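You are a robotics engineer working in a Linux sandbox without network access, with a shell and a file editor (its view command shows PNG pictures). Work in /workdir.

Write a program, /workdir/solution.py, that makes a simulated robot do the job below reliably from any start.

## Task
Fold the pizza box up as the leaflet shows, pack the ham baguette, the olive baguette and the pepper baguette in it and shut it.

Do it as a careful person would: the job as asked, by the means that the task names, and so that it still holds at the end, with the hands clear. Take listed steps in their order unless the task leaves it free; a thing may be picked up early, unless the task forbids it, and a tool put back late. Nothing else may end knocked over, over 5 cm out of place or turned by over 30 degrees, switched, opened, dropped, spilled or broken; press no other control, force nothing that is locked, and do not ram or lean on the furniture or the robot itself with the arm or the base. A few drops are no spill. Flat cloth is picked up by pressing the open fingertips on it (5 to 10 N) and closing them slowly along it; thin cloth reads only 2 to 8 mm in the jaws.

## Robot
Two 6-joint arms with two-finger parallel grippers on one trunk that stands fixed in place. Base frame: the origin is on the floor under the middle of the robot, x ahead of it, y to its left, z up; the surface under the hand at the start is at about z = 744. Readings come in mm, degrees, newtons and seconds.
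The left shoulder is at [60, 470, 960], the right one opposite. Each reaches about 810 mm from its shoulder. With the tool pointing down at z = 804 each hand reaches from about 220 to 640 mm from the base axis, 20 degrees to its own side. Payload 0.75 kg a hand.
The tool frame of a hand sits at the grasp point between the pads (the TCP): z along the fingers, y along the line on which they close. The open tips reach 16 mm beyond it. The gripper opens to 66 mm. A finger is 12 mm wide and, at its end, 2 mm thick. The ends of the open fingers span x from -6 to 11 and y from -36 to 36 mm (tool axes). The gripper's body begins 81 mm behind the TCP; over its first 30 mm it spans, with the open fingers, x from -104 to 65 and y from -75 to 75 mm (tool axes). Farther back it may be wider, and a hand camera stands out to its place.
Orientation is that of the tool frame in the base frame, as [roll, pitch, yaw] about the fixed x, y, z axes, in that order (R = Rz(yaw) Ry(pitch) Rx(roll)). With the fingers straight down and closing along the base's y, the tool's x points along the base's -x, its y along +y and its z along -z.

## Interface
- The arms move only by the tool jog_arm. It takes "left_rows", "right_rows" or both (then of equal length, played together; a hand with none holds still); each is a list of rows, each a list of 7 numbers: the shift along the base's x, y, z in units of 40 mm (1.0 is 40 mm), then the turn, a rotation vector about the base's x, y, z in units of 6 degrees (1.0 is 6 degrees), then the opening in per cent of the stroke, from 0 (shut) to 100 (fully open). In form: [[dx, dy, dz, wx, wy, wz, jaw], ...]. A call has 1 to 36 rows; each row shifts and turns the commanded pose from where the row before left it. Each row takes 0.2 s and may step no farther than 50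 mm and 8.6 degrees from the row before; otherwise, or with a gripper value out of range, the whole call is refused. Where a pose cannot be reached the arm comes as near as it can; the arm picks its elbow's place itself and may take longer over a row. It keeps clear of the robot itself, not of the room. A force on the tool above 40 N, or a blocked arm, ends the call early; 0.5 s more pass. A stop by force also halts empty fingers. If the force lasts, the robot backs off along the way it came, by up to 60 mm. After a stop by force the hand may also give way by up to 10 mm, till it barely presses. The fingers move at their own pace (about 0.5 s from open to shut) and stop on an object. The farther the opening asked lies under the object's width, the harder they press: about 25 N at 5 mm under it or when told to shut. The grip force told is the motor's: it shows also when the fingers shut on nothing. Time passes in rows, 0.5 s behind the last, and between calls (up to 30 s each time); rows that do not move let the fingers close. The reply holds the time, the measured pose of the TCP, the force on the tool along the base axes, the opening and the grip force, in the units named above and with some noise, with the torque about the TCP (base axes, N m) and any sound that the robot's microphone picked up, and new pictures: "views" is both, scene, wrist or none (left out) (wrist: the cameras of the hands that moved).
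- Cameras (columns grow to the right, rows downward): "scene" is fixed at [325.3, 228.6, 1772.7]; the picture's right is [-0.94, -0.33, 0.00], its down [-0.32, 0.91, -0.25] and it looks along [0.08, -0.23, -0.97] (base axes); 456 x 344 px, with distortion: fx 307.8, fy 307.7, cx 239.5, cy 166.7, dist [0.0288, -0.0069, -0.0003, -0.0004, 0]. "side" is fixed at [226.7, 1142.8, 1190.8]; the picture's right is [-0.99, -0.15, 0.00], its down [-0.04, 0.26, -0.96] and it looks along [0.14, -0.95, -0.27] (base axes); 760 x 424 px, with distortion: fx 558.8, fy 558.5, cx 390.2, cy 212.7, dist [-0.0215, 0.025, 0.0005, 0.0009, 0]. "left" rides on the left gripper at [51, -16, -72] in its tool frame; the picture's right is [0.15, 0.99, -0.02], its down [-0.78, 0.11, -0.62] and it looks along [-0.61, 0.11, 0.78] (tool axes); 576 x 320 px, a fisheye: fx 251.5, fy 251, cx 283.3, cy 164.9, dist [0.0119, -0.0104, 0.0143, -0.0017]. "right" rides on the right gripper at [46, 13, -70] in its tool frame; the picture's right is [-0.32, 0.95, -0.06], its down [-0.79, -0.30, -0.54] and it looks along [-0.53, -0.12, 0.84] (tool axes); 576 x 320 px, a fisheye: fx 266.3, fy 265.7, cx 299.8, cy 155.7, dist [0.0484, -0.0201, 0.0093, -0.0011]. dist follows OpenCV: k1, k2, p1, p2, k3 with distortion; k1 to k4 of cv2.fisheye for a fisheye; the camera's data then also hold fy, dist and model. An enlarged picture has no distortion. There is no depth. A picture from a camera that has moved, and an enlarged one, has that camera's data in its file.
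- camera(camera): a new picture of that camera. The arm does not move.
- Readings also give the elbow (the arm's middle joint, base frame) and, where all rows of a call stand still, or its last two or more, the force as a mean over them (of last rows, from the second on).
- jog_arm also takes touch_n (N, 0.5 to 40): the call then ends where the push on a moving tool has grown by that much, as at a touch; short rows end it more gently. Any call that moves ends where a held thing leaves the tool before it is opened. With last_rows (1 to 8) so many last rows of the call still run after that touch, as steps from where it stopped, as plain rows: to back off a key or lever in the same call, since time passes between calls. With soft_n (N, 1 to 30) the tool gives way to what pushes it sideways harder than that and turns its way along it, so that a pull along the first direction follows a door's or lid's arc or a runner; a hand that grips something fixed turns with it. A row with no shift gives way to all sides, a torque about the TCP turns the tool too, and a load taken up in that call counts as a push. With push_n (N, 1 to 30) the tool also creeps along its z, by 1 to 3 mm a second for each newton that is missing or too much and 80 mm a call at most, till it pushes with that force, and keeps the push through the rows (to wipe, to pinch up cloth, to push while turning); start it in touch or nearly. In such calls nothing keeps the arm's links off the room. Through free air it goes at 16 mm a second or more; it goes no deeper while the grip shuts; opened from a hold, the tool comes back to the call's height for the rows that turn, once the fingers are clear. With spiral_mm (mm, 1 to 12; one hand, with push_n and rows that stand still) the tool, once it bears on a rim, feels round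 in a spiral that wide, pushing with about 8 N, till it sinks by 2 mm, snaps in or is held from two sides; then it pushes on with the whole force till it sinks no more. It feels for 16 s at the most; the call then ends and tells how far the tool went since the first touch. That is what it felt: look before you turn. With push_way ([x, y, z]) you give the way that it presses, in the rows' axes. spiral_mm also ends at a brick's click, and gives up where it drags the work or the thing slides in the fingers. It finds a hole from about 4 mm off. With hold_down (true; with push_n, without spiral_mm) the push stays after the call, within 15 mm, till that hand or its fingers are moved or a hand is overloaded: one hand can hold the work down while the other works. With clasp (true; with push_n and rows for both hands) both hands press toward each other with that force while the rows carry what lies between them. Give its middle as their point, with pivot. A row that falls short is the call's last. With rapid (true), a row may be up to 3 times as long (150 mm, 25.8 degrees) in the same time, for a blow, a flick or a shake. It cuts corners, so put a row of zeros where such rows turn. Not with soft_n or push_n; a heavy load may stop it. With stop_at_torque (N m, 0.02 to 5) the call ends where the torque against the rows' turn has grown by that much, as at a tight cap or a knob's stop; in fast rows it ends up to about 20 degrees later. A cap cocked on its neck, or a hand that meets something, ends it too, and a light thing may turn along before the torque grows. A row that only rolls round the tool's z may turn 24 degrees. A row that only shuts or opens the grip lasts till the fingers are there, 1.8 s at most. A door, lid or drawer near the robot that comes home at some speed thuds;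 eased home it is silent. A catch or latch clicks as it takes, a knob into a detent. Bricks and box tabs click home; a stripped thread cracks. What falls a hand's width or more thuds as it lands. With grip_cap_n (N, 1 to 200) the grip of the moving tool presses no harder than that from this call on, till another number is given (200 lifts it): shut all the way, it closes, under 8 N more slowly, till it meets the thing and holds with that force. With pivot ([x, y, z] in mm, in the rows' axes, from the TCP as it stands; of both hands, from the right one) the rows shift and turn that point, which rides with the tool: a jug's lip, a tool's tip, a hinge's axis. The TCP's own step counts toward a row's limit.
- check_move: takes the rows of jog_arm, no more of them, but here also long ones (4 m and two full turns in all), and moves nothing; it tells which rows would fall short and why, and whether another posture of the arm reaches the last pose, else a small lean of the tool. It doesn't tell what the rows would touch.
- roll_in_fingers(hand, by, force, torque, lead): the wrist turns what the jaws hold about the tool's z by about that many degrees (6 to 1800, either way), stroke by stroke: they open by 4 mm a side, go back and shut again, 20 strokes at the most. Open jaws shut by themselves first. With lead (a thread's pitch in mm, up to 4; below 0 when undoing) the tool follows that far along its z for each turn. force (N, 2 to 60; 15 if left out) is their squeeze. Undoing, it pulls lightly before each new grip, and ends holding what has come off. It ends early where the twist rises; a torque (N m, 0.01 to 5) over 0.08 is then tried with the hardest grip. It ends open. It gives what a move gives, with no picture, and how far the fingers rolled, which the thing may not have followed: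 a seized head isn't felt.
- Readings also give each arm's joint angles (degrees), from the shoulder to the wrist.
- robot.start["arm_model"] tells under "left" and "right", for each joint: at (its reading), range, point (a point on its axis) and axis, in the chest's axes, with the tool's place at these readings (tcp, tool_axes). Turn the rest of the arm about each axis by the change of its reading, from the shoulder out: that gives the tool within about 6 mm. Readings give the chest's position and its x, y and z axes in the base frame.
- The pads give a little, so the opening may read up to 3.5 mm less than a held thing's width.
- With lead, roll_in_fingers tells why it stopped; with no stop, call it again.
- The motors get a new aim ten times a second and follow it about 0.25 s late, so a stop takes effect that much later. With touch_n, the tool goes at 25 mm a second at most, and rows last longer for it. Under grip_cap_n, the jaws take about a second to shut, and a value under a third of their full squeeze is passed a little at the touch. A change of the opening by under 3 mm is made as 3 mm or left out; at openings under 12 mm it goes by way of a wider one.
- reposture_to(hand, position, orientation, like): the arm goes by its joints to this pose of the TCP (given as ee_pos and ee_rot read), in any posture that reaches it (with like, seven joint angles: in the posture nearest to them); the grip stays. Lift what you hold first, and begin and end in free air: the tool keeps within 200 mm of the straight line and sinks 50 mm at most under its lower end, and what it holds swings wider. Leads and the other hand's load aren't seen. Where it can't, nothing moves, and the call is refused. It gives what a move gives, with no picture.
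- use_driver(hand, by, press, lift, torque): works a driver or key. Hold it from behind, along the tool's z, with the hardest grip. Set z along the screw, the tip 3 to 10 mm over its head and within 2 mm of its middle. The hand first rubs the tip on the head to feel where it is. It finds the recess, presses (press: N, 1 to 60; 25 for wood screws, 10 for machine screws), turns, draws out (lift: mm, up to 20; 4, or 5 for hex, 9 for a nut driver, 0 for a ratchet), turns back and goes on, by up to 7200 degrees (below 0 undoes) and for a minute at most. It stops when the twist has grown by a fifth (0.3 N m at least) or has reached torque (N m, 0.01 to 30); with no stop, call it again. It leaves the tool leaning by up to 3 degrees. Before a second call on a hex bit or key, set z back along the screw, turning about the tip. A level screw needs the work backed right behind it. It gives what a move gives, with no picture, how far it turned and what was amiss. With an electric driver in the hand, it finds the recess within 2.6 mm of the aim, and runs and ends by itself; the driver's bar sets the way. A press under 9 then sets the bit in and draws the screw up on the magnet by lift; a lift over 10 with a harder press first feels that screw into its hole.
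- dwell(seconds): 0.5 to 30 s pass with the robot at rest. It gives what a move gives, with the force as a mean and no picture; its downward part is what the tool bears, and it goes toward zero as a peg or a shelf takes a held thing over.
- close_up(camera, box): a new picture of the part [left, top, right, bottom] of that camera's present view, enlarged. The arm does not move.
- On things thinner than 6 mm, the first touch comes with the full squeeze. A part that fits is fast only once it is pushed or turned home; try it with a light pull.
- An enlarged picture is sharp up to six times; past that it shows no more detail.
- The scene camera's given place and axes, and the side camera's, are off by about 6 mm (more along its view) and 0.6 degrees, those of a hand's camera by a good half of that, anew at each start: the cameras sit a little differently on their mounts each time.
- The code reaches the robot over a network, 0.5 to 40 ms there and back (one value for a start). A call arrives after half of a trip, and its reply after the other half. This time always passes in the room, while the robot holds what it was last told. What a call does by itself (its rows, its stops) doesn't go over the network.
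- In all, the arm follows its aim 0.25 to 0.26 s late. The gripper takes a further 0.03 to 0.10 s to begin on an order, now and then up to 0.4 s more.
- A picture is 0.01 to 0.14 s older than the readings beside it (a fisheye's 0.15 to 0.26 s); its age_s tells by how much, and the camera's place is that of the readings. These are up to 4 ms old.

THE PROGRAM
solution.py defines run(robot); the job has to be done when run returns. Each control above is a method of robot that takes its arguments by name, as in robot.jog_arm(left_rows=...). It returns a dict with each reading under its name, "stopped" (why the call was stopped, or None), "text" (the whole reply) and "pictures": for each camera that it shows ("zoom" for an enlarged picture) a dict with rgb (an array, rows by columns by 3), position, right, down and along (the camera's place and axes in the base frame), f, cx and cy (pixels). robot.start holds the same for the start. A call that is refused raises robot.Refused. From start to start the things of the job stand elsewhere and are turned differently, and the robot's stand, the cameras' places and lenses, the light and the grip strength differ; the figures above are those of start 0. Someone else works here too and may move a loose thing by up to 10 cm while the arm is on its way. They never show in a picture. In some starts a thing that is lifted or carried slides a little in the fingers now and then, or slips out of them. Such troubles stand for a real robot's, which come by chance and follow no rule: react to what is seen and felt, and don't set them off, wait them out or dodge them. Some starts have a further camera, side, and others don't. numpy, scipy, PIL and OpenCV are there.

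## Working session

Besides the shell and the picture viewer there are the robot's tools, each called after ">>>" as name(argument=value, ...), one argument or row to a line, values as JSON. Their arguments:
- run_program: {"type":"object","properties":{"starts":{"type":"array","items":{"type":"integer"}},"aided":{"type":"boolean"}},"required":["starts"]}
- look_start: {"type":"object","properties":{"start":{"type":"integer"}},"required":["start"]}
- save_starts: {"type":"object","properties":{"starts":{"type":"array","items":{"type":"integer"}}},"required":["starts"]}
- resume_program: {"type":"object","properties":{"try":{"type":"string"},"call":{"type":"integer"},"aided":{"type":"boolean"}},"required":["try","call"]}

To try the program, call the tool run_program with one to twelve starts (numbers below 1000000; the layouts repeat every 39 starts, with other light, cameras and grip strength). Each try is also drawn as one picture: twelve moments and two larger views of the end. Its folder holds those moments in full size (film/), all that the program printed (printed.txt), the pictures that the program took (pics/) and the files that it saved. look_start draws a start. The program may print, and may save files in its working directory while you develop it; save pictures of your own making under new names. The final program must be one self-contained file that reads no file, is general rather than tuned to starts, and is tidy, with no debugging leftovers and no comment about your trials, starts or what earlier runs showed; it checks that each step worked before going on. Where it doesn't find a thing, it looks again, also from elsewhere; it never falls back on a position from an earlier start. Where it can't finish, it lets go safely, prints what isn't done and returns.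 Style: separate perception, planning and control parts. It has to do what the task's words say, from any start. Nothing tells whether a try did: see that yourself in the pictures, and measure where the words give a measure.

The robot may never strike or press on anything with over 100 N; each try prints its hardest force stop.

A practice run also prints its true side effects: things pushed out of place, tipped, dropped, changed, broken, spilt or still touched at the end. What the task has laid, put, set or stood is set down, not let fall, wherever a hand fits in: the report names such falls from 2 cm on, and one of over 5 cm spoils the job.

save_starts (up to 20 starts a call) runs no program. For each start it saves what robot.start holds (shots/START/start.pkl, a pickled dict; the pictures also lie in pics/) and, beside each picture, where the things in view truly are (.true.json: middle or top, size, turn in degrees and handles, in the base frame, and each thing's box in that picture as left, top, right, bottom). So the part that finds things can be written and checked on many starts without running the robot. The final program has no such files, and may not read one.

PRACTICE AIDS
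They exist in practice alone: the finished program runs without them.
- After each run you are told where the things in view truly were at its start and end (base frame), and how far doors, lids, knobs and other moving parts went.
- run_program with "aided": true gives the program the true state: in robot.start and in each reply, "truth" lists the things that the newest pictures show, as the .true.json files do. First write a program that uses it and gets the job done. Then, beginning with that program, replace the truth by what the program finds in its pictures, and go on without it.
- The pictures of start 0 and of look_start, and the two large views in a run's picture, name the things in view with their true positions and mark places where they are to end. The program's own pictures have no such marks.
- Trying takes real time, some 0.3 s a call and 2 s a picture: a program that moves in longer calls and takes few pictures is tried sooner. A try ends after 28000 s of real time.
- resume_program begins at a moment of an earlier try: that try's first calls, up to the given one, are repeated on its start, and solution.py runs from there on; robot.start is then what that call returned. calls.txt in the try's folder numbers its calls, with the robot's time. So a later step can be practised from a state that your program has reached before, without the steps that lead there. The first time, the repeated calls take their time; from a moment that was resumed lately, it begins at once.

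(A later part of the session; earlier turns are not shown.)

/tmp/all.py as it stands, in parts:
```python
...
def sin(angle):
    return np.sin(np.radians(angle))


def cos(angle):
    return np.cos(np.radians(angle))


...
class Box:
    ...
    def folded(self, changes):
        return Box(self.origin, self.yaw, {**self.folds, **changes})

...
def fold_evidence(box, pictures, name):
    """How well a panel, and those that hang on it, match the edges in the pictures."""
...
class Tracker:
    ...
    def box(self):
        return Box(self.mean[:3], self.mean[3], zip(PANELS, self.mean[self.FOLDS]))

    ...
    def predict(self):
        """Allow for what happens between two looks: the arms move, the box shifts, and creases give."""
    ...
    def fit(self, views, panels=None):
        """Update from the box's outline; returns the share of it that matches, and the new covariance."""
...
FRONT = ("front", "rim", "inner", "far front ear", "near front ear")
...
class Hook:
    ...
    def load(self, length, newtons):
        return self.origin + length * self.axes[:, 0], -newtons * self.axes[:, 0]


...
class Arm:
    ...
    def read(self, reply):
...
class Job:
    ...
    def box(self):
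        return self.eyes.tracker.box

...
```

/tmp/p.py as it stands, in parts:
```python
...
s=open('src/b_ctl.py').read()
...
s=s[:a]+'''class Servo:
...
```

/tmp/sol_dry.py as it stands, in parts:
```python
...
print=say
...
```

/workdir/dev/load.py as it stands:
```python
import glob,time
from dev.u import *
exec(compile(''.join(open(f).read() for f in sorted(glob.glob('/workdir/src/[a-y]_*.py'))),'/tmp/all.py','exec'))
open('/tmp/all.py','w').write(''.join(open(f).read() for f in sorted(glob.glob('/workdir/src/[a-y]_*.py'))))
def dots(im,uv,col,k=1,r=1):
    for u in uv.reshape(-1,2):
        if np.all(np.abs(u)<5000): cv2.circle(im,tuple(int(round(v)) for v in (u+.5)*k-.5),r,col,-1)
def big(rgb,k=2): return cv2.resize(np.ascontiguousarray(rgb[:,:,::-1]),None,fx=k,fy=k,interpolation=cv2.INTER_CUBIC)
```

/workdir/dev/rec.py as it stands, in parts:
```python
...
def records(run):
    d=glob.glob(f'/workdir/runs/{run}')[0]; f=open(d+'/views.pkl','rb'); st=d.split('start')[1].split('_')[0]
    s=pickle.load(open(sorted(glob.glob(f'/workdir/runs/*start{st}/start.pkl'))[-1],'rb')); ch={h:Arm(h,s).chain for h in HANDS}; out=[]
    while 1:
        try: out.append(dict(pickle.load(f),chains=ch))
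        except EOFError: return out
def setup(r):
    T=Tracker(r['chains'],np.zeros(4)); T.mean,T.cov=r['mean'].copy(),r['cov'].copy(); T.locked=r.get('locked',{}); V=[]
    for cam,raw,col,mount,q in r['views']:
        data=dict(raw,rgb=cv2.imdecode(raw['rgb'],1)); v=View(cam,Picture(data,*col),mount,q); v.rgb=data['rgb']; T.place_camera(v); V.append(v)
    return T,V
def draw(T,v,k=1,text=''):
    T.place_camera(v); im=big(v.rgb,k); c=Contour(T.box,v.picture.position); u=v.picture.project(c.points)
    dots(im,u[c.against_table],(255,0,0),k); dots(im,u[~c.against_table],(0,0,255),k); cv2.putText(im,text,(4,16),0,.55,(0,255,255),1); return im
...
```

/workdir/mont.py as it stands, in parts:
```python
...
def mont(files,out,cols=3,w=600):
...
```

```bash
cd /workdir && for r in runs/05[234]_*; do echo -n "$r: "; sed -n '/creasing the wings/,/turning the flap/p' $r/out.txt | grep " set " | awk '{for(i=1;i<=NF;i++) if($i~/^[LR]w=/) printf "%s:%s ",$1,$i; printf "(%s %s %s %s g%s) ", $(NF-5),$(NF-4),$(NF-3),$(NF-2),$(NF-1)}'; echo; done; sed -n 45,85p dev/dbg.py; cat dev/tr.py
```

```text
runs/052_start0: 392:Rw=155 (-1 0 -1 w10 gg8) 414:Lw=166 (0 -2 -2 w8 gg6) 
runs/052_start12: 
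runs/052_start34: 
runs/052_start37: 
runs/052_start4: 
runs/052_start8: 
runs/053_start12: 338:Rw=70 (2 -1 1 w11 gg0) (2 -1 0 w11 gg0) 373:Rw=152 (-2 0 -2 w11 gg8) 394:Lw=160 (2 -1 -0 w11 gg4) (-1 -0 -1 w12 gg6) 
runs/053_start25: 373:Rw=159 (-1 1 -0 w8 gg8) 397:Lw=153 (1 -2 -1 w12 gg3) 419:Lw=159 (1 -3 -1 w10 gg4) 
runs/053_start34: 
runs/053_start37: 455:Rw=140 (-2 0 -1 w12 gg3) 476:Lw=150 (4 -2 1 w11 gg4) 
runs/053_start4: 445:Rw=70 (-0 -0 1 w11 gg0) (1 0 2 w10 gg0) 480:Rw=156 (-1 1 -2 w12 gg4) 511:Lw=71 (-1 -0 -2 w10 gg0) (-0 -0 -1 w10 gg0) (-0 0 0 w11 gg0) (0 1 -0 w10 gg0) 579:Lw=159 (4 2 1 w12 gg4) 
runs/053_start8: 361:Rw=128 (0 -3 -0 w13 gg8) 378:Rw=131 (-0 -1 1 w12 gg6) 409:Lw=134 (6 -3 -1 w13 gg8) 428:Lw=158 (1 -2 -1 w11 gg3) 458:Rw=146 (1 -2 -2 w12 gg6) 
runs/054_start13: 416:Rw=64 (-0 -1 1 w11 gg0) (0 -1 2 w10 gg0) (1 -1 2 w10 gg0) (-2 -0 0 w10 gg0) (-2 1 1 w11 gg0) 501:Rw=140 (-4 -1 -0 w12 gg10) 521:Rw=164 (-0 0 -1 w10 gg4) 553:Lw=146 (2 -1 0 w11 gg8) 
runs/054_start20: 393:Rw=143 (-2 -1 0 w11 gg10) 415:Lw=145 (1 -5 -1 w12 gg4) 446:Lw=159 (-1 -1 -1 w12 gg4) 
runs/054_start32: 384:Rw=144 (-2 0 -1 w12 gg6) 405:Lw=156 (3 -2 2 w12 gg5) 
runs/054_start34: 416:Rw=70 (1 0 0 w10 gg0) 433:Rw=152 (-2 1 -1 w11 gg6) 464:Lw=71 (0 2 1 w10 gg0) (-0 3 0 w10 gg0) (0 4 -1 w11 gg0) (-1 5 1 w11 gg0) (-1 5 -0 w11 gg0) (-0 6 1 w10 gg0) 
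runs/054_start43: 443:Rw=70 (0 -1 2 w11 gg0) (1 -0 2 w11 gg0) (1 1 1 w11 gg0) (0 -0 2 w10 gg0) 512:Rw=151 (-2 0 -3 w12 gg4) 544:Lw=164 (1 0 1 w11 gg3) 577:Rw=156 (-0 1 -2 w11 gg5) 
runs/054_start6: 
runs/054_start64: 396:Rw=150 (-1 1 -1 w12 gg6) 426:Lw=152 (3 -2 -1 w12 gg8) 
runs/054_start76: 
def tbox(rig):
    b=truebox(rig.last); return b.origin,b.yaw
PREV={}
def delta(r):
    o=[]
    for w in tstate(r).replace('box ','box=').split():
        k,_,v=w.partition('=')
        if k=='box' or not v: ch=PREV.get(k)!=v
        else: ch=abs(float(PREV.get(k,0))-float(v))>1.5; w=f'{k}={float(v):.0f}'
        if ch: PREV[k]=v; o.append(w)
    return ' '.join(o)
def tell(rig,name,arm):
    say(len(LOG),name,delta(rig.last),'|',' '.join(f'{v:.0f}' for v in (arm.pose[0]-arm.aim.tip)@JOB[0].box.rot),f'w{arm.width:.0f} g{rig.last.get(arm.name+"_gripper_force",0):.0f} p{np.linalg.norm(arm.push):.0f}')
def ang(rig,s):
    t={x['name']:x for x in rig.last.get('truth',[])}
    for n,k in SHORT.items():
        if k==s and 'pizza box '+n in t: return t['pizza box '+n]['now']
    return np.nan
RESUME=None
_init=Rig.__init__
def _resumed(self,robot):
    self.last=robot.start
    if RESUME is None: return _init(self,robot)
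    robot.start.setdefault('arm_model',RESUME['arm_model']); _init(self,robot); LOG.extend([None]*RESUME['n']); TF.update(RESUME['TF']); EXTRA.update(RESUME['extra']); self._c=RESUME['cams']
    for h,a in self.arms.items():
        s=RESUME['st'][h]; a.q_aim,a.sense,a.sent,a.gap,a.servo.mean,a.servo.cov,a.zero_error=[s[k] for k in('q_aim','sense','sent','gap','mean','cov','zero')]; a.push=s.get('push',np.zeros(3))
Rig.__init__=_resumed

import time
_wh=Planner.with_holder
def _wh2(self,strokes,*a,**k):
    t=time.process_time(); p=_wh(self,strokes,*a,**k)
    say(f' plan {strokes[0].touches[0]} P={len(self.places)} {time.process_time()-t:.1f}s',*([None] if p.box is None else [f'{p.cost:.1f}',p.box.origin[:2].round(),round(p.box.yaw),p.hands[0],f'sc{p.strokes[0].cost:.1f}',p.strokes[0].keys[1].tip[:2].round(),'hold',p.strokes[1].keys[0].tip[:2],p.strokes[1].keys[0].rot[:2,2]])); return p
Planner.with_holder=_wh2
SNAP=set()
def _note(self,key,arm):
    tell(self.rig,(key.mark or 'end')+f" t{self.rig.last.get('time',0):.0f}",arm)
    if key.mark in SNAP: snap(self.rig,key.mark,arm.pose[0],300)
Job.note=_note

JOB=[]
# trace: run first last panels...
import sys,pickle,glob,numpy as np
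d=glob.glob(f'/workdir/runs/{sys.argv[1]}')[0]; L=pickle.load(open(d+'/log.pkl','rb')); P=sys.argv[4:]; print('n call',*P)
for n in range(int(sys.argv[2]),min(int(sys.argv[3]),len(L))+1):
    e=L[n-1]
    if e is None or e['name'] not in('jog_arm','dwell'): continue
    b=e['extra'].get('pizza box'); a=np.radians(b['yaw']-180); R=np.array([[np.cos(a),-np.sin(a),0],[np.sin(a),np.cos(a),0],[0,0,1]])
    o=[n,e['name'][0]+str(len(e['kw'].get('left_rows',e['kw'].get('right_rows',[])))),*[f"{e['TF'][p.replace('_',' ')]:.0f}" for p in P]]
    for h,s in e['st'].items():
        if s['push'][2]>-20 and h+'_rows' in e['kw']: o+=['|',h[0],'at',*((s['pose'][0]-b['centre'])@R).round().astype(int),'e',*((s['pose'][0]-s['aim'][0])@R).round().astype(int),f"w{e[h+'_grip_width']:.0f}/{s['gap']:.0f} g{e[h+'_gripper_force']:.0f} p",*(s['push']@R).round().astype(int)]
    print(*o,'STOP' if e['stopped'] else '')
```

```bash
cd /workdir && ./py dev/tr.py 054_start34 411 419 back lid near_wing; ./py dev/tr.py 054_start34 428 436 back lid near_wing;  ./py dev/tr.py 054_start34 459 467 back lid far_wing; ./py dev/tr.py 054_start32 379 387 back lid near_wing; grep -h "plan .* wing P=1 .*sc" runs/054_start{13,43}/out.txt | cut -c1-100; sed -n 24,36p dev/dbg.py
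```

```text
n call back lid near_wing
412 j5 34 -1 70 | l at -27 -71 7 e -2 -4 6 w66/66 g0 p 0 0 -6 
413 j1 34 -1 70 
414 j33 41 1 70 | r at -72 -253 116 e 3 -1 1 w34/33 g0 p 3 0 0 
415 j6 43 2 70 | r at -65 -253 118 e 3 -2 1 w27/26 g0 p 5 0 0 
416 j2 40 2 70 | r at -65 -255 111 e 1 0 0 w10/11 g0 p 2 0 0 
417 d0 40 2 70 
418 j21 37 2 70 | r at -137 -335 113 e -1 1 -1 w64/64 g0 p 0 0 0 
419 j8 37 2 70 | l at -19 -63 55 e 1 -2 2 w66/66 g0 p 0 0 0 
n call back lid near_wing
429 j5 37 1 70 | l at -27 -70 7 e -2 -4 6 w66/66 g0 p 0 0 -6 
430 j1 36 1 70 
431 j33 38 2 100 | r at -83 -240 126 e 0 1 0 w35/33 g1 p 3 0 0 
432 j6 38 1 123 | r at -78 -238 127 e -1 1 -2 w27/26 g1 p 5 0 0 
433 j2 39 0 152 | r at -76 -242 122 e -2 1 -1 w11/11 g6 p 2 0 0 
434 d0 38 1 153 
435 j21 36 1 86 | r at -115 -320 167 e 0 1 0 w65/64 g0 p 0 0 0 
436 j7 36 1 86 | l at -20 -62 56 e 0 -2 2 w66/66 g0 p 0 0 0 
n call back lid far_wing
460 j5 35 1 71 | l at -29 -65 3 e -3 2 1 w66/66 g0 p 0 0 -6 
461 j1 35 1 71 
462 j33 42 2 71 | r at 69 -252 117 e -2 0 0 w34/33 g0 p -3 0 0 
463 j6 44 2 71 | r at 62 -249 119 e -2 2 0 w27/26 g0 p -5 0 0 
464 j2 41 2 71 | r at 62 -253 114 e 0 2 1 w10/11 g0 p -2 0 0 
465 d0 41 2 71 
466 j21 37 2 71 | r at 132 -337 117 e 0 -1 0 w64/64 g0 p 0 0 0 
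467 j8 37 2 71 | l at -28 -57 52 e 0 2 2 w66/66 g0 p 0 0 0 
n call back lid near_wing
380 j5 34 6 71 | l at -26 -37 6 e 0 -2 5 w66/66 g0 p 0 0 -6 
381 j1 34 6 71 
382 j33 34 2 102 | r at -82 -251 113 e -1 0 -2 w34/33 g1 p 3 0 0 
383 j6 34 3 120 | r at -82 -246 117 e -2 1 -1 w25/26 g0 p 5 0 0 
384 j2 34 1 144 | r at -80 -251 112 e -2 0 -1 w12/11 g6 p 2 0 0 
385 d0 34 1 144 
386 j21 32 1 144 | r at -121 -329 151 e -1 1 0 w64/64 g0 p 0 0 0 
387 j8 32 1 144 | l at -24 -27 56 e 2 -3 4 w66/66 g0 p 0 0 0 
 plan near wing P=1 0.2s 1.4 [ 339. -121.] 15 right sc1.0 [-114. -241.] hold [0. 0.] [-0.  -0.5]
 plan far wing P=1 0.2s 1.5 [ 339. -121.] 15 right sc1.0 [ 114. -241.] hold [0. 0.] [-0.  -0.5]
 plan far wing P=1 0.2s 1.6 [ 341. -122.] 15 right sc1.5 [ 114. -246.] hold [0. 0.] [-0.  -0.5]
 plan near wing P=1 0.2s 2.4 [ 342. -125.] 14 right sc0.0 [ -94. -249.] hold [0. 0.] [-0.  -0.5]
 plan far wing P=1 0.2s 3.9 [ 342. -125.] 14 right sc0.0 [  97. -251.] hold [0. 0.] [-0.  -0.5]
 plan near wing P=1 0.2s 2.2 [ 344. -126.] 16 right sc0.0 [ -94. -239.] hold [0. 0.] [-0.  -0.5]
 plan far wing P=1 0.2s 3.7 [ 344. -126.] 16 right sc0.0 [  97. -242.] hold [0. 0.] [-0.  -0.5]
 plan near wing P=1 0.2s 2.6 [ 347. -128.] 17 right sc0.0 [ -94. -241.] hold [0. 0.] [-0.  -0.5]
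 plan far wing P=1 0.2s 4.5 [ 347. -128.] 17 right sc0.0 [  97. -243.] hold [-25.   0.] [-0.  -0.5]
 plan near wing P=1 0.2s 3.1 [ 347. -128.] 17 right sc0.0 [ -94. -242.] hold [0. 0.] [-0.  -0.5]
 plan far wing P=1 0.2s 4.9 [ 347. -128.] 17 right sc0.0 [  97. -243.] hold [0. 0.] [ 0.2 -0.4]
 plan near wing P=1 0.2s 2.6 [ 348. -130.] 17 right sc0.0 [ -94. -241.] hold [-25.   0.] [-0.1 -0.5]
 plan far wing P=1 0.2s 5.6 [ 348. -130.] 17 right sc0.0 [  97. -242.] hold [0. 0.] [-0.1 -0.5]
 plan near wing P=1 0.2s 3.0 [ 348. -130.] 17 right sc0.3 [-107. -242.] hold [0. 0.] [-0.1 -0.5]
 plan far wing P=1 0.2s 4.6 [ 348. -130.] 17 right sc0.0 [  97. -243.] hold [-25.   0.] [-0.1 -0.5]
 plan near wing P=1 0.2s 3.0 [ 350. -130.] 18 right sc0.0 [ -94. -242.] hold [0. 0.] [ 0.2 -0.4]
 plan far wing P=1 0.2s 7.9 [ 350. -130.] 18 right sc0.0 [  97. -244.] hold [0. 0.] [-0.1 -0.5]
 plan far wing P=1 0.3s 3.8 [ 302. -109.] 2 right sc0.6 [ 114. -247.] hold [0. 0.] [ 0.  -0.5]
 plan near wing P=1 0.3s 1.4 [327. -36.] 25 right sc1.0 [-114. -251.] hold [-50.   0.] [0. 0.]
 plan far wing P=1 0.3s 1.6 [327. -36.] 25 right sc1.5 [ 114. -251.] hold [-50.   0.] [0. 0.]
 plan far wing P=1 0.3s 1.6 [327. -37.] 25 right sc1.5 [ 114. -252.] hold [-50.   0.] [0. 0.]
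 plan near wing P=1 0.4s 1.4 [327. -37.] 24 right sc0.0 [ -94. -256.] hold [-25. -66.] [-0.1 -0.5]
 plan near wing P=1 0.4s 1.3 [329. -39.] 24 right sc0.0 [ -94. -250.] hold [-25. -66.] [-0.1 -0.5]
 plan near wing P=1 0.4s 1.9 [329. -40.] 24 right sc0.0 [ -94. -252.] hold [  0. -66.] [ 0.1 -0.4]
 plan near wing P=1 0.4s 1.7 [330. -42.] 24 right sc0.0 [ -94. -251.] hold [ 25. -66.] [ 0.1 -0.4]
 plan near wing P=1 0.4s 1.4 [331. -44.] 24 right sc0.0 [ -94. -252.] hold [-25. -66.] [-0.1 -0.5]
 plan far wing P=1 0.4s 2.4 [303. -19.] -1 right sc0.0 [  94. -257.] hold [ 25. -66.] [ 0.3 -0.3]
 plan near wing P=1 0.4s 1.8 [313. -21.] 17 right sc0.0 [ -94. -262.] hold [ 25. -66.] [ 0.1 -0.2]
def keep(p,name):
    cv2.imwrite(f's_{len(LOG):03d}_{name}.png',p['rgb'][:,:,::-1]); pickle.dump({k:v for k,v in p.items() if k!='rgb'},open(f's_{len(LOG):03d}_{name}.pkl','wb'))
def snap(rig,name,at,size=250,cam='side',arm=None):
    if not hasattr(rig,'_c'): rig._c=dict(rig.robot.start['pictures'])
    if cam in HANDS: r=rig.call('camera',camera=cam); keep(r['pictures'][cam],name)
    else:
        if cam not in rig._c: rig._c[cam]=rig.call('camera',camera=cam)['pictures'][cam]
        p=rig._c[cam]; u,z=_proj(p,at); H,W=p['rgb'].shape[:2]; w=min(W/2,size/2*p['f']/z); h=w*H/W
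        u=np.clip(u,[w,h],[W-w,H-h])
        r=rig.call('close_up',camera=cam,box=[int(u[0]-w),int(u[1]-h),int(u[0]+w),int(u[1]+h)]); keep(r['pictures']['zoom'],name)
    say(len(LOG),name,tstate(r),*([] if arm is None else ['| err',arm.pose[0]-arm.aim.tip,'F',arm.force,'w',arm.width]))
NAMES={'right side':'near','left side':'far','right front ear':'near front ear','left front ear':'far front ear','right back ear':'near back ear','left back ear':'far back ear','front wall':'front','wall top':'rim','inner wall':'inner','back wall':'back','lid':'lid','left lid wing':'far wing','right lid wing':'near wing','lid flap':'flap'}
TF=dict.fromkeys(PANELS,0.)
```

```bash
cd /workdir && cat > dev/moved.py <<'E'
# when other things moved
import sys,pickle,glob,numpy as np
for d in sorted(sum((glob.glob(f'/workdir/runs/{a}') for a in sys.argv[1:]),[])):
    L=pickle.load(open(d+'/log.pkl','rb')); last={}; o=[]
    for n,e in enumerate(L):
        if not e: continue
        for k in('leaflet','baking tray','ham baguette','olive baguette','pepper baguette'):
            if k in e['extra']:
                p=np.r_[e['extra'][k]['centre'][:2],e['extra'][k]['yaw']]
                if k in last and np.abs(p-last[k])[:2].max()>2.5 and ('bag' not in k or n<len(L)*.7): o.append(f'{n+1}:{k[:4]}{(p-last[k]).round().astype(int).tolist()}'.replace(' ','')); last[k]=p
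                last.setdefault(k,p)
    print(d.split('/')[-1],*o)
E
python3 dev/moved.py '054*' '053*'; ./part 054_start43 50 215 130 | grep -v "fold " | head -70
```

```text
053_start12
053_start25
053_start34
053_start37 139:baki[2,4,2] 139:ham[1,5,1] 139:oliv[0,3,1] 139:pepp[2,7,1] 140:ham[1,3,2] 140:pepp[1,4,1] 148:baki[1,5,1] 558:baki[2,3,1]
053_start4 148:leaf[5,0,1] 171:leaf[7,1,2] 208:leaf[7,0,1]
053_start8
054_start13 583:baki[4,7,2] 627:baki[4,-3,0] 638:baki[4,-3,0]
054_start20
054_start32 475:baki[3,-2,0]
054_start34 558:leaf[3,-1,0]
054_start43 102:ham[3,0,1] 135:baki[8,20,2] 135:ham[7,19,1] 135:oliv[5,17,2] 135:pepp[7,18,2] 144:leaf[42,-4,9]
054_start6
054_start64 123:leaf[3,0,-1]
054_start76
51 s148/159 d 5 0 0 0 
53 room 5s 4,2,-3 2,-1,0 171 h6,-2,-1 o4,-2,-2 p4,-2,-0
== 53 raising the sides
 plan near P=1 0.1s None
 plan far P=1 0.6s 0.6 [ 302. -198.] -12 right sc0 [114. 37.] hold [-50. 66.] [-0.1 -0.7]
58 s84/91 l89/90 r61/64 d 5 -1 0 0 
65 crease t119 box=298,-200,-12 Ls=140 Lfe=-9 Lbe=-9 | 4 1 5 w26 g0 p14
77 s59/68 l70/70 r30/34 d 5 -1 0 0 far:88/92 far front ear:-20/-36 far back ear:-20/-36
77 s124/135 l92/102 r47/57 d 5 -1 0 0 
 plan near P=1 0.1s None
79 s171/187 d 5 -1 0 0 
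81 room 4s 6,2,-1 2,-1,0 171 h5,-2,-1 o4,-2,-2 p4,-2,-0
 plan near P=305 2.5s None
 plan near P=1600 10.2s None
Trouble in raising the sides: the hands find no room
83 s172/187 d 5 -1 0 0 
85 room 5s 7,2,-1 2,-1,0 171 h5,-2,-1 o4,-2,-2 p4,-2,-0
 plan near P=1 0.1s None
87 s172/187 d 5 -1 0 0 
89 room 4s 6,2,-1 2,-1,0 171 h6,-2,-1 o4,-2,-2 p4,-2,-0
 plan near P=351 2.8s None
 plan near P=1813 11.8s None
Trouble in raising the sides: the hands find no room
91 s173/187 d 5 -1 0 0 
93 room 5s 6,2,-1 2,-1,0 171 h5,-2,-1 o4,-2,-2 p4,-2,-0
 plan near P=1 0.1s None
95 s172/187 d 5 -1 0 0 
97 room 5s 6,2,-1 2,-1,0 171 h5,-2,-1 o4,-2,-2 p4,-2,-0
 plan near P=394 3.2s None
 plan near P=1776 13.1s 31 [ 382. -272.] -9 right sc0.5 [-113. 1.] hold [ 0. 135.] [ 0.2 -0.6]
101 s124/139 r57/62 d 5 -1 0 0 
106 s191/203 r67/70 d 5 -1 -1 0 
 plan near P=1 0.2s None
108 s265/278 d 5 -1 -1 0 
110 room 4s 2,0,-4 4,-2,0 171 h5,-2,-2 o4,-3,-1 p4,-2,0
 plan near P=605 4.6s None
 plan near P=2011 12.6s 27.3 [ 384. -274.] -10 right sc0.5 [-113. 1.] hold [ 0. 135.] [ 0.2 -0.6]
114 s198/211 r85/89 d 4 -1 -1 0 
119 s198/211 r83/86 d 4 -1 -1 0 
 plan near P=1 0.2s 27.9 [ 381. -276.] -10 right sc0.5 [-113. 1.] hold [ 0. 135.] [ 0.2 -0.6]
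121 s266/279 d 4 -1 -1 0 
123 room 4s 0,-0,-4 4,-2,0 171 h5,-2,-2 o5,-3,-1 p4,-3,0
 plan near P=458 2.7s 29.1 [ 381. -276.] -10 right sc0.5 [-113. 1.] hold [ 0. 135.] [ 0.2 -0.6]
 plan near P=1699 11.8s 28.8 [ 385. -268.] -13 right sc0.5 [-113. 1.] hold [ 0. 135.] [ 0.2 -0.6]
128 s195/203 l137/180 r88/92 d 4 -1 -1 0 
135 crease t332 box=434,-270,3 t5 Rs=7 Ls=92 Rfe=4 Lfe=-36 fw=5 bw=9 | -17 -14 -12 w29 g8 p14
142 see False s25/156 d -28 -5 -1 -7 near:88/2 near front ear:-20/1 near back ear:-20/-0
Trouble in raising the sides: the box is not as it was
145 see False s46/224 d -28 -5 -1 -7 near:88/2 near front ear:-20/1 near back ear:-20/-0
147 s209/224 d 4 -1 -1 0 near:88/2 near front ear:-20/1 near back ear:-20/-0
149 room 5s 4,0,-3 2,-2,0 171 h5,-3,-1 o4,-3,-2 p4,-3,-1
153 s208/224 l0/0 r90/90 d 5 -1 -1 0 near:88/2 near front ear:-20/1 near back ear:-20/-0
153 s263/277 l0/0 r90/90 d 5 -1 -1 0 
 plan near P=1 0.2s 16.4 [ 414. -273.] -3 right sc0.5 [-113. 39.] hold [ 0. 135.] [ 0.2 -0.7]
155 s266/277 d 5 -1 -1 0 
157 room 5s 3,0,-3 2,-2,0 171 h5,-3,-1 o4,-3,-2 p4,-3,-1
 plan near P=648 7.0s 9.2 [ 366. -225.] -30 left sc0 [-114. 76.] hold [50. 66.] [0. 0.]
 plan near P=1881 18.7s 9.7 [ 366. -225.] -30 left sc0 [-114. 76.] hold [50. 66.] [0. 0.]
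161 s194/206 r75/81 d 5 -2 -1 0 
166 s169/180 r80/88 d 5 -1 -1 0 
 plan near P=1 1.1s 8.4 [ 364. -227.] -29 left sc0 [-114. 76.] hold [50. 33.] [0. 0.]
168 s201/213 d 5 -1 -1 -1 
170 room 5s 4,0,-3 1,-2,0 171 h5,-3,-1 o4,-3,-2 p4,-3,-1
 plan near P=514 6.0s 8.9 [ 364. -227.] -29 left sc0 [-114. 76.] hold [50. 66.] [0. 0.]
 plan near P=1532 14.7s 7.8 [ 364. -219.] -29 left sc0 [-114. 76.] hold [50. 66.] [0. 0.]
175 s91/103 l71/79 r60/68 d 5 -1 -1 0 
182 crease t462 box=359,-225,-29 Rs=140 Ls=90 Rfe=-9 Rbe=-9 Lbe=-36 | -3 2 2 w26 g0 p14
191 s68/77 l53/56 r66/72 d 5 -1 -1 0 near:88/85 near front ear:-20/-9 near back ear:-20/-10
191 s92/105 l83/88 r65/72 d 5 -1 -1 0 near back ear:-20/-10
== 191 turning the front ears in
```

```bash
cd /workdir && cat > dev/slip.py <<'E'
# box shift (true) and holder shift at the halts of catches
import sys,pickle,glob,numpy as np
for d in sorted(sum((glob.glob(f'/workdir/runs/{a}') for a in sys.argv[1:]),[])):
    L=pickle.load(open(d+'/log.pkl','rb')); o=[]; cur=None
    for n,e in enumerate(L):
        if not e or e['name']!='jog_arm': continue
        b=e['extra'].get('pizza box'); p=np.r_[b['centre'][:2],b['yaw']]
        H=[h for h,s in e['st'].items() if s['push'][2]<=-21]
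        if H and cur is None: cur=dict(n=n+1,p=p,h=H[0],t=e['st'][H[0]]['pose'][0],r=[])
        elif H: cur['r'].append((np.linalg.norm((p-cur['p'])[:2]),abs((p-cur['p']+180)[2]%360-180),np.linalg.norm((e['st'][cur['h']]['pose'][0]-cur['t'])[:2])))
        elif cur:
            r=np.array(cur['r']).reshape(-1,3)
            if len(r) and (r[:,0].max()>7 or r[:,1].max()>3 or r[:,2].max()>7): o.append(f"\n  {cur['n']}{cur['h'][0]} "+' '.join(f'{a:.0f}/{b:.0f}/{c:.0f}' for a,b,c in r[:14]))
            cur=None
    print(d.split('/')[-1],*o)
E
python3 dev/slip.py '054*' '053*'
```

```text
053_start12
053_start25
053_start34
053_start37
053_start4 
  508l 2/1/1 5/4/2 6/4/2 6/4/2
053_start8
054_start13
054_start20
054_start32
054_start34
054_start43 
  130l 0/0/0 0/0/1 1/0/1 1/0/1 57/12/16 57/12/16
054_start6
054_start64
054_start76
```

```bash
cd /workdir && ./part 054_start6 165 250 150 | grep -v "fold \(far\|near\)" | head -50; ./py dev/tr.py 054_start6 194 204 front rim inner near far;  ./py dev/tr.py 054_start6 230 242 front rim inner near far
```

```text
171 s124/131 l36/36 r29/31 d -3 -4 0 0 front:38/0 rim:6/0 inner:6/0
 fold front: 0 (6) true 0 rim 2/0 inner 2/0
171 s143/157 l60/79 r38/44 d -2 -3 0 0 
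 plan front P=1 0.8s 0.2 [ 372. -120.] -29 left sc0 [-16. 172.] hold [-25. -66.] [-0.4 0.6]
176 s159/175 l50/67 r27/38 d -2 -3 0 0 
189 s121/126 l34/34 r29/29 d -4 -3 0 0 rim:6/1 inner:6/1
 fold front: 38 (12) true 39 rim -0/1 inner -0/1
189 s148/157 l63/78 r32/45 d -2 -3 0 0 
== 189 locking the front wall
 plan front P=1 0.1s 1.8 [ 374. -117.] -30 left sc0.1 [-15. 221.] hold [ 91.5 -60. ] [0. 0.]
195 s146/162 l58/68 r88/94 d -2 -3 1 0 
200 crease t383 box=370,-116,-27 Ls=90 Rfe=95 Lfe=111 fw=91 wt=2 | 4 14 -2 w22 g0 p16
 # 202 ['stopped in row 3 (left hand): the force on the tool passed its limit at 40 N']
Trouble in locking the front wall: stopped in row 3 (left hand): the force on the tool passed its limit at 40 N
205 see False s31/146 d 26 57 1 -4 front:85/51 rim:88/1 inner:6/1 far:78/86 far front ear:75/84
207 s130/138 d -3 -3 1 0 front:85/51 rim:88/1 inner:6/1 far front ear:75/84
209 room 5s -4,-4,-1 -1,0,0 164 h-0,1,0 o-0,0,0 p-1,0,1
213 s131/139 l0/0 r0/0 d -2 -3 1 0 front:85/51 rim:88/1 inner:6/1 far front ear:75/84
 fold front: 59 (3) true 51 rim 94/1 inner 94/1
 fold rim: 85 (0) true 1
 fold inner: 90 (1) true 1
217 s115/125 l89/107 d -2 -3 1 0 front:85/51 rim:88/1 inner:6/1 far front ear:75/84
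 fold front: 51 (16) true 51 rim 2/1 inner 2/1
217 s155/162 l129/139 d -2 -3 1 0 near front ear:73/78
 plan front P=1 0.1s 5.5 [ 347. -177.] -25 left sc0.4 [-15. 215.] hold [ 91.5 -60. ] [0. 0.]
219 s203/208 d -2 -2 1 0 near front ear:73/78
221 room 5s -4,-3,0 -1,1,0 164 h-0,1,0 o-1,0,0 p-1,1,1
 plan front P=676 2.3s 3 [ 358. -104.] -25 left sc0.1 [ 15. 216.] hold [ 91.5 -60. ] [0. 0.]
225 s162/164 r39/46 d -2 -3 1 0 near front ear:73/78
230 s168/174 r37/47 d -2 -3 1 0 near front ear:73/78
 plan front P=1 0.1s 1.7 [ 358. -105.] -25 left sc0.1 [ 15. 214.] hold [ 91.5 -60. ] [0. 0.]
235 s157/170 l37/44 r72/74 d -2 -3 0 0 near front ear:73/78
 # 240 ['stopped in row 1 (left hand): the force on the tool passed its limit at 40 N']
Trouble in locking the front wall: stopped in row 1 (left hand): the force on the tool passed its limit at 40 N
243 see False s57/141 d 20 45 1 0 front:87/52 rim:72/1 inner:10/1 near front ear:73/78
245 s134/138 d -2 -2 1 0 front:87/52 rim:72/1 inner:10/1 near front ear:73/78
247 room 5s -4,-3,-1 -1,1,0 164 h-1,1,0 o-1,0,0 p-2,1,1
n call front rim inner near far
196 j11 34 1 1 80 89 | r at 92 -65 16 e -1 0 -1 w2/0 g32 p 0 0 -12 
197 j31 91 11 7 78 90 | l at -10 120 59 e 2 3 0 w64/66 g0 p 0 -4 -1 | r at 91 -65 16 e -1 0 -1 w2/0 g33 p 0 4 -12 
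198 j5 91 9 2 78 90 | l at -5 112 49 e 5 16 -4 w35/36 g0 p 0 -4 -7 | r at 92 -64 15 e -1 -1 -1 w2/0 g33 p 0 4 -12 
199 j1 91 2 1 78 90 | l at -3 107 45 e 4 14 -5 w21/22 g0 p 0 -2 -12 | r at 92 -65 15 e -1 -1 -1 w2/0 g33 p 0 2 -12 
200 j1 91 2 1 78 90 | l at -2 107 45 e 5 13 -2 w22/21 g0 p 0 0 -16 | r at 92 -65 15 e -1 -1 -1 w2/0 g34 p 0 0 -12 
201 d0 91 2 1 78 90 
202 j3 90 2 1 78 90 | l at -2 116 44 e 10 27 2 w38/37 g0 p 0 1 -7 | r at 91 -65 15 e 3 -6 -1 w2/0 g33 p 0 -1 -12 STOP
203 j8 51 1 1 78 86 | l at -5 181 86 e -2 -1 -5 w48/48 g0 p 0 0 0 | r at 87 -11 61 e -2 0 -2 w36/36 g0 p 0 0 0 
204 j18 51 1 1 78 86 | l at -257 695 279 e -3 -1 -5 w66/66 g0 p 0 0 0 | r at 222 -327 282 e -1 0 -3 w64/66 g0 p 0 0 0 
n call front rim inner near far
231 j28 50 1 1 78 86 | l at 15 211 81 e 0 0 0 w66/66 g0 p 0 0 0 | r at 90 -64 61 e 0 -1 -1 w36/36 g0 p 0 0 0 
232 d0 50 1 1 78 86 
236 j11 50 1 1 78 89 | r at 92 -65 15 e 0 -3 -2 w2/0 g33 p 0 0 -12 
237 j28 91 11 8 78 90 | l at 14 119 54 e 0 4 -1 w65/66 g0 p 0 -4 -1 | r at 92 -65 15 e 0 -3 -2 w2/0 g33 p 0 4 -12 
238 j5 92 8 2 78 89 | l at 20 113 45 e 5 18 -5 w39/40 g0 p 0 -4 -7 | r at 92 -66 15 e 1 -4 -2 w2/0 g33 p 0 4 -12 
239 j1 91 1 1 78 89 | l at 21 109 42 e 3 16 -6 w24/24 g0 p 0 -2 -12 | r at 91 -66 14 e 1 -5 -2 w2/0 g33 p 0 2 -12 
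240 j1 91 1 1 78 90 | l at 21 110 42 e 4 17 -3 w25/23 g0 p 0 0 -16 | r at 91 -66 15 e 1 -5 -2 w2/0 g33 p 0 0 -12 STOP
241 j8 52 1 1 78 86 | l at 13 172 85 e -1 0 -3 w36/36 g0 p 0 0 0 | r at 92 -18 60 e 0 -1 -3 w36/36 g0 p 0 0 0 
242 j16 52 1 1 78 86 | l at -236 678 280 e -2 -1 -4 w66/66 g0 p 0 0 0 | r at 242 -345 282 e -1 -1 -2 w66/66 g0 p 0 0 0 
```

```bash
cd /workdir && cat > dev/rolls.py <<'E'
import sys,pickle,glob,numpy as np
for d in sorted(sum((glob.glob(f'/workdir/runs/{a}') for a in sys.argv[1:]),[])):
    L=pickle.load(open(d+'/log.pkl','rb')); o=[]; k=0
    for n,e in enumerate(L):
        if not e or e['name']!='jog_arm': continue
        b=e['extra'].get('pizza box'); a=np.radians(b['yaw']-180); R=np.array([[np.cos(a),-np.sin(a),0],[np.sin(a),np.cos(a),0],[0,0,1]])
        H=[h for h,s in e['st'].items() if s['push'][2]==-12 and s['gap']==0]
        if not H: k=0; continue
        k+=1; w='left' if H[0]=='right' else 'right'; s=e['st'][w]; r=R.T@s['aim'][1]
        if k==2: o.append(f"\n{d.split('/')[-1]} {n+1}{w[0]} {b['centre'][0]:.0f},{b['centre'][1]:.0f},{(b['yaw'])%360-180:.0f} sl{np.degrees(np.arcsin(abs(r[2,1]))):.0f} ro{np.degrees(np.arcsin(r[0,2])):.0f}:")
        if 2<=k<=6: er=(s['pose'][0]-s['aim'][0])@R; o.append(f"{e['TF']['front']:.0f}/{e['TF']['rim']:.0f}/{e['TF']['inner']:.0f}({er[1]:.0f},{er[2]:.0f})")
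    print(*o,end='')
E
python3 dev/rolls.py '054*' '053*'; ./py dev/tr.py 054_start6 160 170 front
```

```text
053_start12 197l 339,-87,9 sl36 ro-12: 90/25/4(1,-1) 91/49/10(3,-2) 91/67/10(0,-2) 88/93/10(1,-6) 90/95/6(3,-5)
053_start25 233l 330,-14,10 sl28 ro-12: 86/35/3(2,-0) 91/55/7(3,-2) 91/74/7(1,-2) 90/97/8(0,-4) 90/97/8(4,-4)
053_start37 286l 292,-151,5 sl20 ro0: 91/15/7(2,-0) 91/46/11(3,1) 90/63/10(0,1) 87/96/10(1,-4) 90/96/8(4,-4)
053_start4 306l 313,-98,5 sl36 ro-12: 86/36/5(2,-1) 91/55/8(2,-1) 91/71/9(-1,0) 90/91/9(-2,-2) 90/96/9(3,-4)
053_start8 227l 342,-115,10 sl36 ro-12: 90/21/4(1,-0) 91/49/10(3,-1) 90/62/8(0,1) 86/95/8(1,-4) 90/97/8(3,-4)
054_start13 236l 294,-126,5 sl28 ro-12: 90/32/3(1,-1) 91/60/8(3,-2) 91/76/8(-0,-1) 90/92/8(-1,-1) 91/92/9(2,-1) 
054_start13 275l 289,-126,5 sl20 ro-0: 88/59/50(-2,4) 70/57/58(2,-7) 85/63/69(1,-8) 88/76/80(2,-13) 83/65/64(5,-11)
054_start20 252l 366,-90,-16 sl28 ro12: 90/22/4(2,-0) 91/53/9(3,-1) 91/79/8(-1,-2) 89/98/10(0,-3) 90/97/10(5,-3)
054_start32 235l 325,-111,2 sl36 ro-0: 91/12/8(2,-1) 91/53/8(6,-2) 91/68/6(2,1) 89/97/6(2,-2) 90/97/9(3,-3)
054_start34 240l 345,-87,-12 sl28 ro-0: 91/10/7(2,0) 91/50/10(3,-0) 90/65/8(-1,2) 86/95/9(1,-2) 90/96/8(3,-3)
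054_start43 299l 309,-103,8 sl36 ro-12: 91/11/8(1,-1) 92/44/10(5,-2) 91/58/8(3,1) 89/96/8(2,-4) 89/96/8(2,-4)
054_start6 197l 374,-113,-29 sl28 ro12: 91/11/7(3,-0) 91/9/2(16,-4) 91/2/1(14,-5) 91/2/1(13,-2) 90/2/1(27,2) 
054_start6 237l 359,-103,-26 sl36 ro12: 91/11/8(4,-1) 92/8/2(18,-5) 91/1/1(16,-6) 91/1/1(17,-3) 
054_start6 271l 350,-128,-26 sl36 ro12: 54/-2/-2(16,0) 55/-0/-0(0,-15) 66/-0/-0(4,-21) 54/-0/-0(4,-24) 58/0/-0(6,-16) 
054_start6 316l 345,-142,-25 sl36 ro12: 56/-4/-3(15,2) 56/-1/-1(0,-12) 65/-1/-1(4,-18) 54/-1/-1(4,-22) 58/-0/-0(6,-14) 
054_start6 358l 354,-97,-25 sl36 ro12: 34/0/1(7,0) 37/0/1(-2,-9) 37/0/1(1,-17) 37/0/1(0,-20) 37/0/1(3,-11) 
054_start6 387l 352,-96,-25 sl36 ro12: 35/1/1(7,0) 38/0/1(-3,-8) 38/0/1(1,-17) 36/0/1(2,-21) 38/0/1(4,-11) 
054_start6 420l 349,-94,-25 sl28 ro12: 14/0/0(6,-1) 15/0/0(0,-9) 15/0/0(1,-15) 15/0/0(2,-23) 16/0/0(5,-11) 
054_start6 453l 347,-93,-25 sl28 ro12: 13/0/0(5,0) 14/0/0(0,-9) 14/0/0(1,-17) 14/0/0(2,-22) 15/0/0(4,-11)
054_start64 244l 376,-53,-4 sl28 ro-12: 91/10/7(2,-1) 91/45/9(5,-2) 91/62/8(2,-1) 89/95/8(2,-5) 90/96/6(5,-5)n call front
160 j8 -0 | l at -15 164 15 e 2 0 5 w65/66 g0 p 0 0 -5 
161 j4 0 | l at -21 140 19 e -5 -19 4 w66/66 g0 p 0 -13 -3 
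162 j6 -0 | l at -15 154 16 e 2 -5 6 w66/66 g0 p 0 -13 -3 
163 j12 -0 | l at -20 138 19 e -3 -16 6 w66/66 g0 p 0 -13 -2 
164 j6 -0 | l at -13 136 19 e -2 -16 7 w66/66 g0 p 0 -13 -2 
165 j33 0 | l at -9 104 92 e 1 -1 1 w66/66 g0 p 0 0 0 
166 j8 0 | l at -11 131 124 e 0 0 0 w66/66 g0 p 0 0 0 
167 j8 0 | r at -16 -86 55 e 0 0 1 w66/66 g0 p 0 0 0 
168 d0 0 
```

```bash
cd /workdir && ./part 054_start6 246 312 150 | grep -v "fold \(far\|near\)" | head -50; cat dev/foldtest.py; sed -n 103,116p dev/dbg.py; cat dev/rec.py
```

```text
247 room 5s -4,-3,-1 -1,1,0 164 h-1,1,0 o-1,0,0 p-2,1,1
251 s134/137 l0/0 r0/0 d -2 -2 1 0 front:87/52 rim:72/1 inner:10/1 near front ear:73/78
 fold front: 60 (6) true 52 rim 93/1 inner 93/1
251 s157/187 l0/0 r0/0 d -2 -2 1 0 front:60/52 rim:93/1 inner:93/1 near front ear:74/78
 plan front P=1 0.0s None
253 s160/189 d -2 -2 1 0 front:59/52 rim:93/1 inner:93/1 near front ear:74/78
255 room 5s -4,-3,-1 -1,1,0 164 h-1,1,0 o-0,1,0 p-2,1,1
 plan front P=728 2.8s 2.4 [ 359. -105.] -25 left sc0.1 [ 15. 130.] hold [ 91.5 -60. ] [0. 0.]
259 s129/159 r37/51 d -2 -3 1 0 front:59/52 rim:93/1 inner:93/1 near front ear:74/78
264 s140/170 r41/54 d -2 -3 0 0 front:59/50 rim:93/1 inner:93/1 near front ear:74/83
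 plan front P=1 0.2s 2 [ 357. -105.] -25 left sc0.1 [ 15. 130.] hold [ 91.5 -60. ] [0. 0.3]
269 s119/148 r38/41 d -1 -1 0 0 front:58/44 rim:93/0 inner:93/0 near front ear:74/82
274 crease t537 box=348,-129,-26 Rfe=79 Lfe=88 fw=54 | -9 4 -24 w25 g0 p16
281 tabs t549 box=349,-131,-25 Rfe=89 Lfe=90 fw=89 wt=-4 iw=-4 | 5 1 9 w2 g33 p0
293 s83/86 l54/56 r58/60 d -3 -2 0 0 front:90/52 rim:90/1 inner:90/1 near front ear:74/78
 fold front: 92 (2) true 52 rim 92/1 inner 92/1
 fold rim: 90 (4) true 1
 fold inner: 90 (4) true 1
297 s118/125 l106/110 d -3 -3 0 0 front:90/52 rim:90/1 inner:90/1 far front ear:91/84 near front ear:74/78
 fold front: 60 (2) true 52 rim 94/1 inner 94/1
 fold rim: 90 (5) true 1
 fold inner: 87 (8) true 1
301 s130/133 l56/60 d -2 -3 0 0 front:90/52 rim:90/1 inner:87/1 near front ear:74/78
 fold front: 59 (3) true 52 rim 94/1 inner 94/1
 fold rim: 90 (13) true 1
 fold inner: 87 (10) true 1
305 s135/138 l35/38 d -2 -3 0 0 front:90/52 rim:90/1 inner:87/1 near front ear:86/78
 fold front: 59 (2) true 52 rim 94/1 inner 94/1
 fold rim: 90 (18) true 1
 fold inner: 87 (13) true 1
309 s130/133 r18/20 d -2 -3 0 0 front:90/52 rim:90/1 inner:87/1 near front ear:85/78
 fold front: 60 (11) true 52 rim 94/1 inner 94/1
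309 s155/185 d -2 -2 0 0 front:60/52 rim:94/1 inner:94/1 far front ear:77/84 near front ear:85/78
 plan front P=1 0.1s 3.1 [ 346. -133.] -25 left sc0.1 [-15. 129.] hold [ 91.5 -30. ] [0. 0.3]
exec(open('/workdir/dev/rec.py').read())
def planned(u,before):
    t=u[0]
    if t in('far','near'): return {t:(150,86),t+' front ear':(-40,-20),t+' back ear':(-40,-20)}
    if 'ear' in t: return {t:(150,85)}
    if t=='front': return {'front':(92,45),'rim':(20,0)} if before['front']<10 else {'front':(90,90),'rim':(90,90),'inner':(90,90)}
    if u==('lid','back'): return {'back':(90,89),'lid':(90,91),'flap':(98,87)}
    if 'wing' in t: return {t:(160,80),'back':(before['back'],)*2}
    if before['back']<10: return {'back':(91,53),'lid':(12,1)}
    return {'flap':(92,50),'back':(before['back'],)*2}
for run in sys.argv[1:]:
  R=records(run); before=R[0]['TF']; t0=time.time(); out=[]; last=None
  for r in R:
    u=tuple(r['unsure'])
    if not u: before=r['TF']; last=None; continue
    if last: continue
    last=u; P=planned(u,before); T,V=setup(r); T.assume_folds(before); T.assume_folds({n:p[1] for n,p in P.items()})
    moved=moved_with([*u,*P]); spans={n:(min(before[n],P.get(n,[before[n]])[0])-15,max(before[n],P.get(n,[before[n]])[0])+16) for n in compress(PANELS,moved)}
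    T.predict(); T.fit(V,~moved); [T.place_camera(v) for v in V]
    for n in spans:
        if n in T.locked: continue
        a,m=find_fold(T.box,[v.picture for v in V],n,spans)
        if m>1.5: T.assume_folds(a)
        if m<3.5 or any(abs(v-r['TF'][k])>4 for k,v in a.items()): out.append(' '.join(f"{''.join(w[:1 if ' ' in k else 3] for w in k.split())}{r['TF'][k]:.0f}{v-r['TF'][k]:+.0f}" for k,v in a.items())+f"({m:.0f})")
    out.append('|')
  print(run,*out,round(time.time()-t0))
def _view2(self,camera,data):
    v=_view(self,camera,data); v.raw=dict(data,rgb=cv2.imencode('.png',data['rgb'])[1]); v.colours=self.colours[camera]; return v
Eyes.view=_view2
def record(eyes,views,**more):
    t=eyes.tracker
    pickle.dump(dict(n=len(LOG),locked=t.locked,unsure=eyes.unsure,mean=t.mean.copy(),cov=t.cov.copy(),TF=dict(TF),extra=dict(EXTRA),views=[(v.camera,v.raw,v.colours,v.mount,v.joints) for v in views],**more),VIEWS); VIEWS.flush()
_fit=Tracker.fit
def _fit2(self,views,*a,**k):
    r=_fit(self,views,*a,**k); self.told=' '.join(f'{v.camera[0]}{m.sum()}/{len(m)}' for v,m in zip(views,r[0])); return r
Tracker.fit=_fit2
def versus(job):
    if 'pizza box' not in {t['name'] for t in job.rig.last.get('truth',[])}: return ''
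    tb=truebox(job.rig.last); b=job.box
    return 'd '+' '.join(f'{v:.0f}' for v in (*(b.origin-tb.origin),b.yaw-tb.yaw))+' '+' '.join(f'{n}:{b.folds[n]:.0f}/{TF[n]:.0f}' for n in PANELS if abs(b.folds[n]-TF[n])>3)
exec(open('/workdir/dev/load.py').read())
def records(run):
    d=glob.glob(f'/workdir/runs/{run}')[0]; f=open(d+'/views.pkl','rb'); st=d.split('start')[1].split('_')[0]
    s=pickle.load(open(sorted(glob.glob(f'/workdir/runs/*start{st}/start.pkl'))[-1],'rb')); ch={h:Arm(h,s).chain for h in HANDS}; out=[]
    while 1:
        try: out.append(dict(pickle.load(f),chains=ch))
        except EOFError: return out
def setup(r):
    T=Tracker(r['chains'],np.zeros(4)); T.mean,T.cov=r['mean'].copy(),r['cov'].copy(); T.locked=r.get('locked',{}); V=[]
    for cam,raw,col,mount,q in r['views']:
        data=dict(raw,rgb=cv2.imdecode(raw['rgb'],1)); v=View(cam,Picture(data,*col),mount,q); v.rgb=data['rgb']; T.place_camera(v); V.append(v)
    return T,V
def draw(T,v,k=1,text=''):
    T.place_camera(v); im=big(v.rgb,k); c=Contour(T.box,v.picture.position); u=v.picture.project(c.points)
    dots(im,u[c.against_table],(255,0,0),k); dots(im,u[~c.against_table],(0,0,255),k); cv2.putText(im,text,(4,16),0,.55,(0,255,255),1); return im
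def state(run,n):
    L=pickle.load(open(glob.glob(f'/workdir/runs/{run}')[0]+'/log.pkl','rb')); s=pickle.loads(L[n]['job']); T=Tracker(None,np.zeros(4)); T.mean=s['tr'][0]; bl=[]
    for d in s['room']: b=Block.__new__(Block); vars(b).update(d); bl.append(b)
    return T.box,Room(bl[:3],bl[3:-1],bl[-1]),L
CH={h:Chain([60,470 if h=='left' else -470,960]) for h in HANDS}
```

```bash
cd /workdir && cat > /tmp/a.py <<'E'
exec(open('/workdir/dev/rec.py').read())
ims=[]
for run,ns in (('054_start6',(251,301)),('054_start76',(167,169))):
  R=records(run)
  for n in ns:
    r=[r for r in R if r['n']==n][-1]; T,V=setup(r); print(r['unsure'])
    if run.endswith('76'): T.predict(); T.fit(V)
    for v in V[:2 if n in(301,167) else 1]: ims.append(draw(T,v,1,f'{n}'))
    if n==251:
      for f in ((52,1,1),(50,0,0),(55,1,1),(60,93,93)): print(f,fold_evidence(T.box.folded(dict(zip(FRONT,f))),[V[0].picture],'front'))
mont(ims,'/tmp/m.png',3,560)
E
./py /tmp/a.py; ./part 054_start76 130 172 170 | tail -14
```

```text
{}
(52, 1, 1) 12.537467197314287
(50, 0, 0) 12.263136743047303
(55, 1, 1) 7.293517716017395
(60, 93, 93) 14.894672562755327
{'front': (np.float64(40.22129798270899), np.float64(105.0)), 'rim': (34, np.float64(108.38781961002289)), 'inner': (-12, np.float64(108.38781961002289)), 'far front ear': (np.float64(65.09121640304765), np.float64(98.09121640304765)), 'near front ear': (np.float64(55.67112072335205), np.float64(88.67112072335205))}
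{}
{}
167 s84/90 l56/83 r24/24 d 3 4 0 0 far back ear:-22/-36 near:84/77 near front ear:85/81
 fold near front ear: 80 (5) true 81
167 s80/92 l56/84 r25/25 d 3 3 0 0 far back ear:-23/-36 near:82/77
== 167 raising the front wall
 plan front P=1 0.0s None
169 see False s109/162 d 4 4 0 0 far back ear:-23/-36 near:82/77
171 see False s107/162 d 5 6 0 0 far back ear:-23/-36 near:82/77
 fold front: 5 (1) true 0 rim -6/0 inner -6/0
 fold rim: 2 (4) true 0
 fold inner: 0 (4) true 0
 fold back: 0 (9) true 0 lid 0/0
 fold flap: 0 (0) true 0
 fold far: 91 (16) true 90
 fold far front ear: 90 (0) true 76
```

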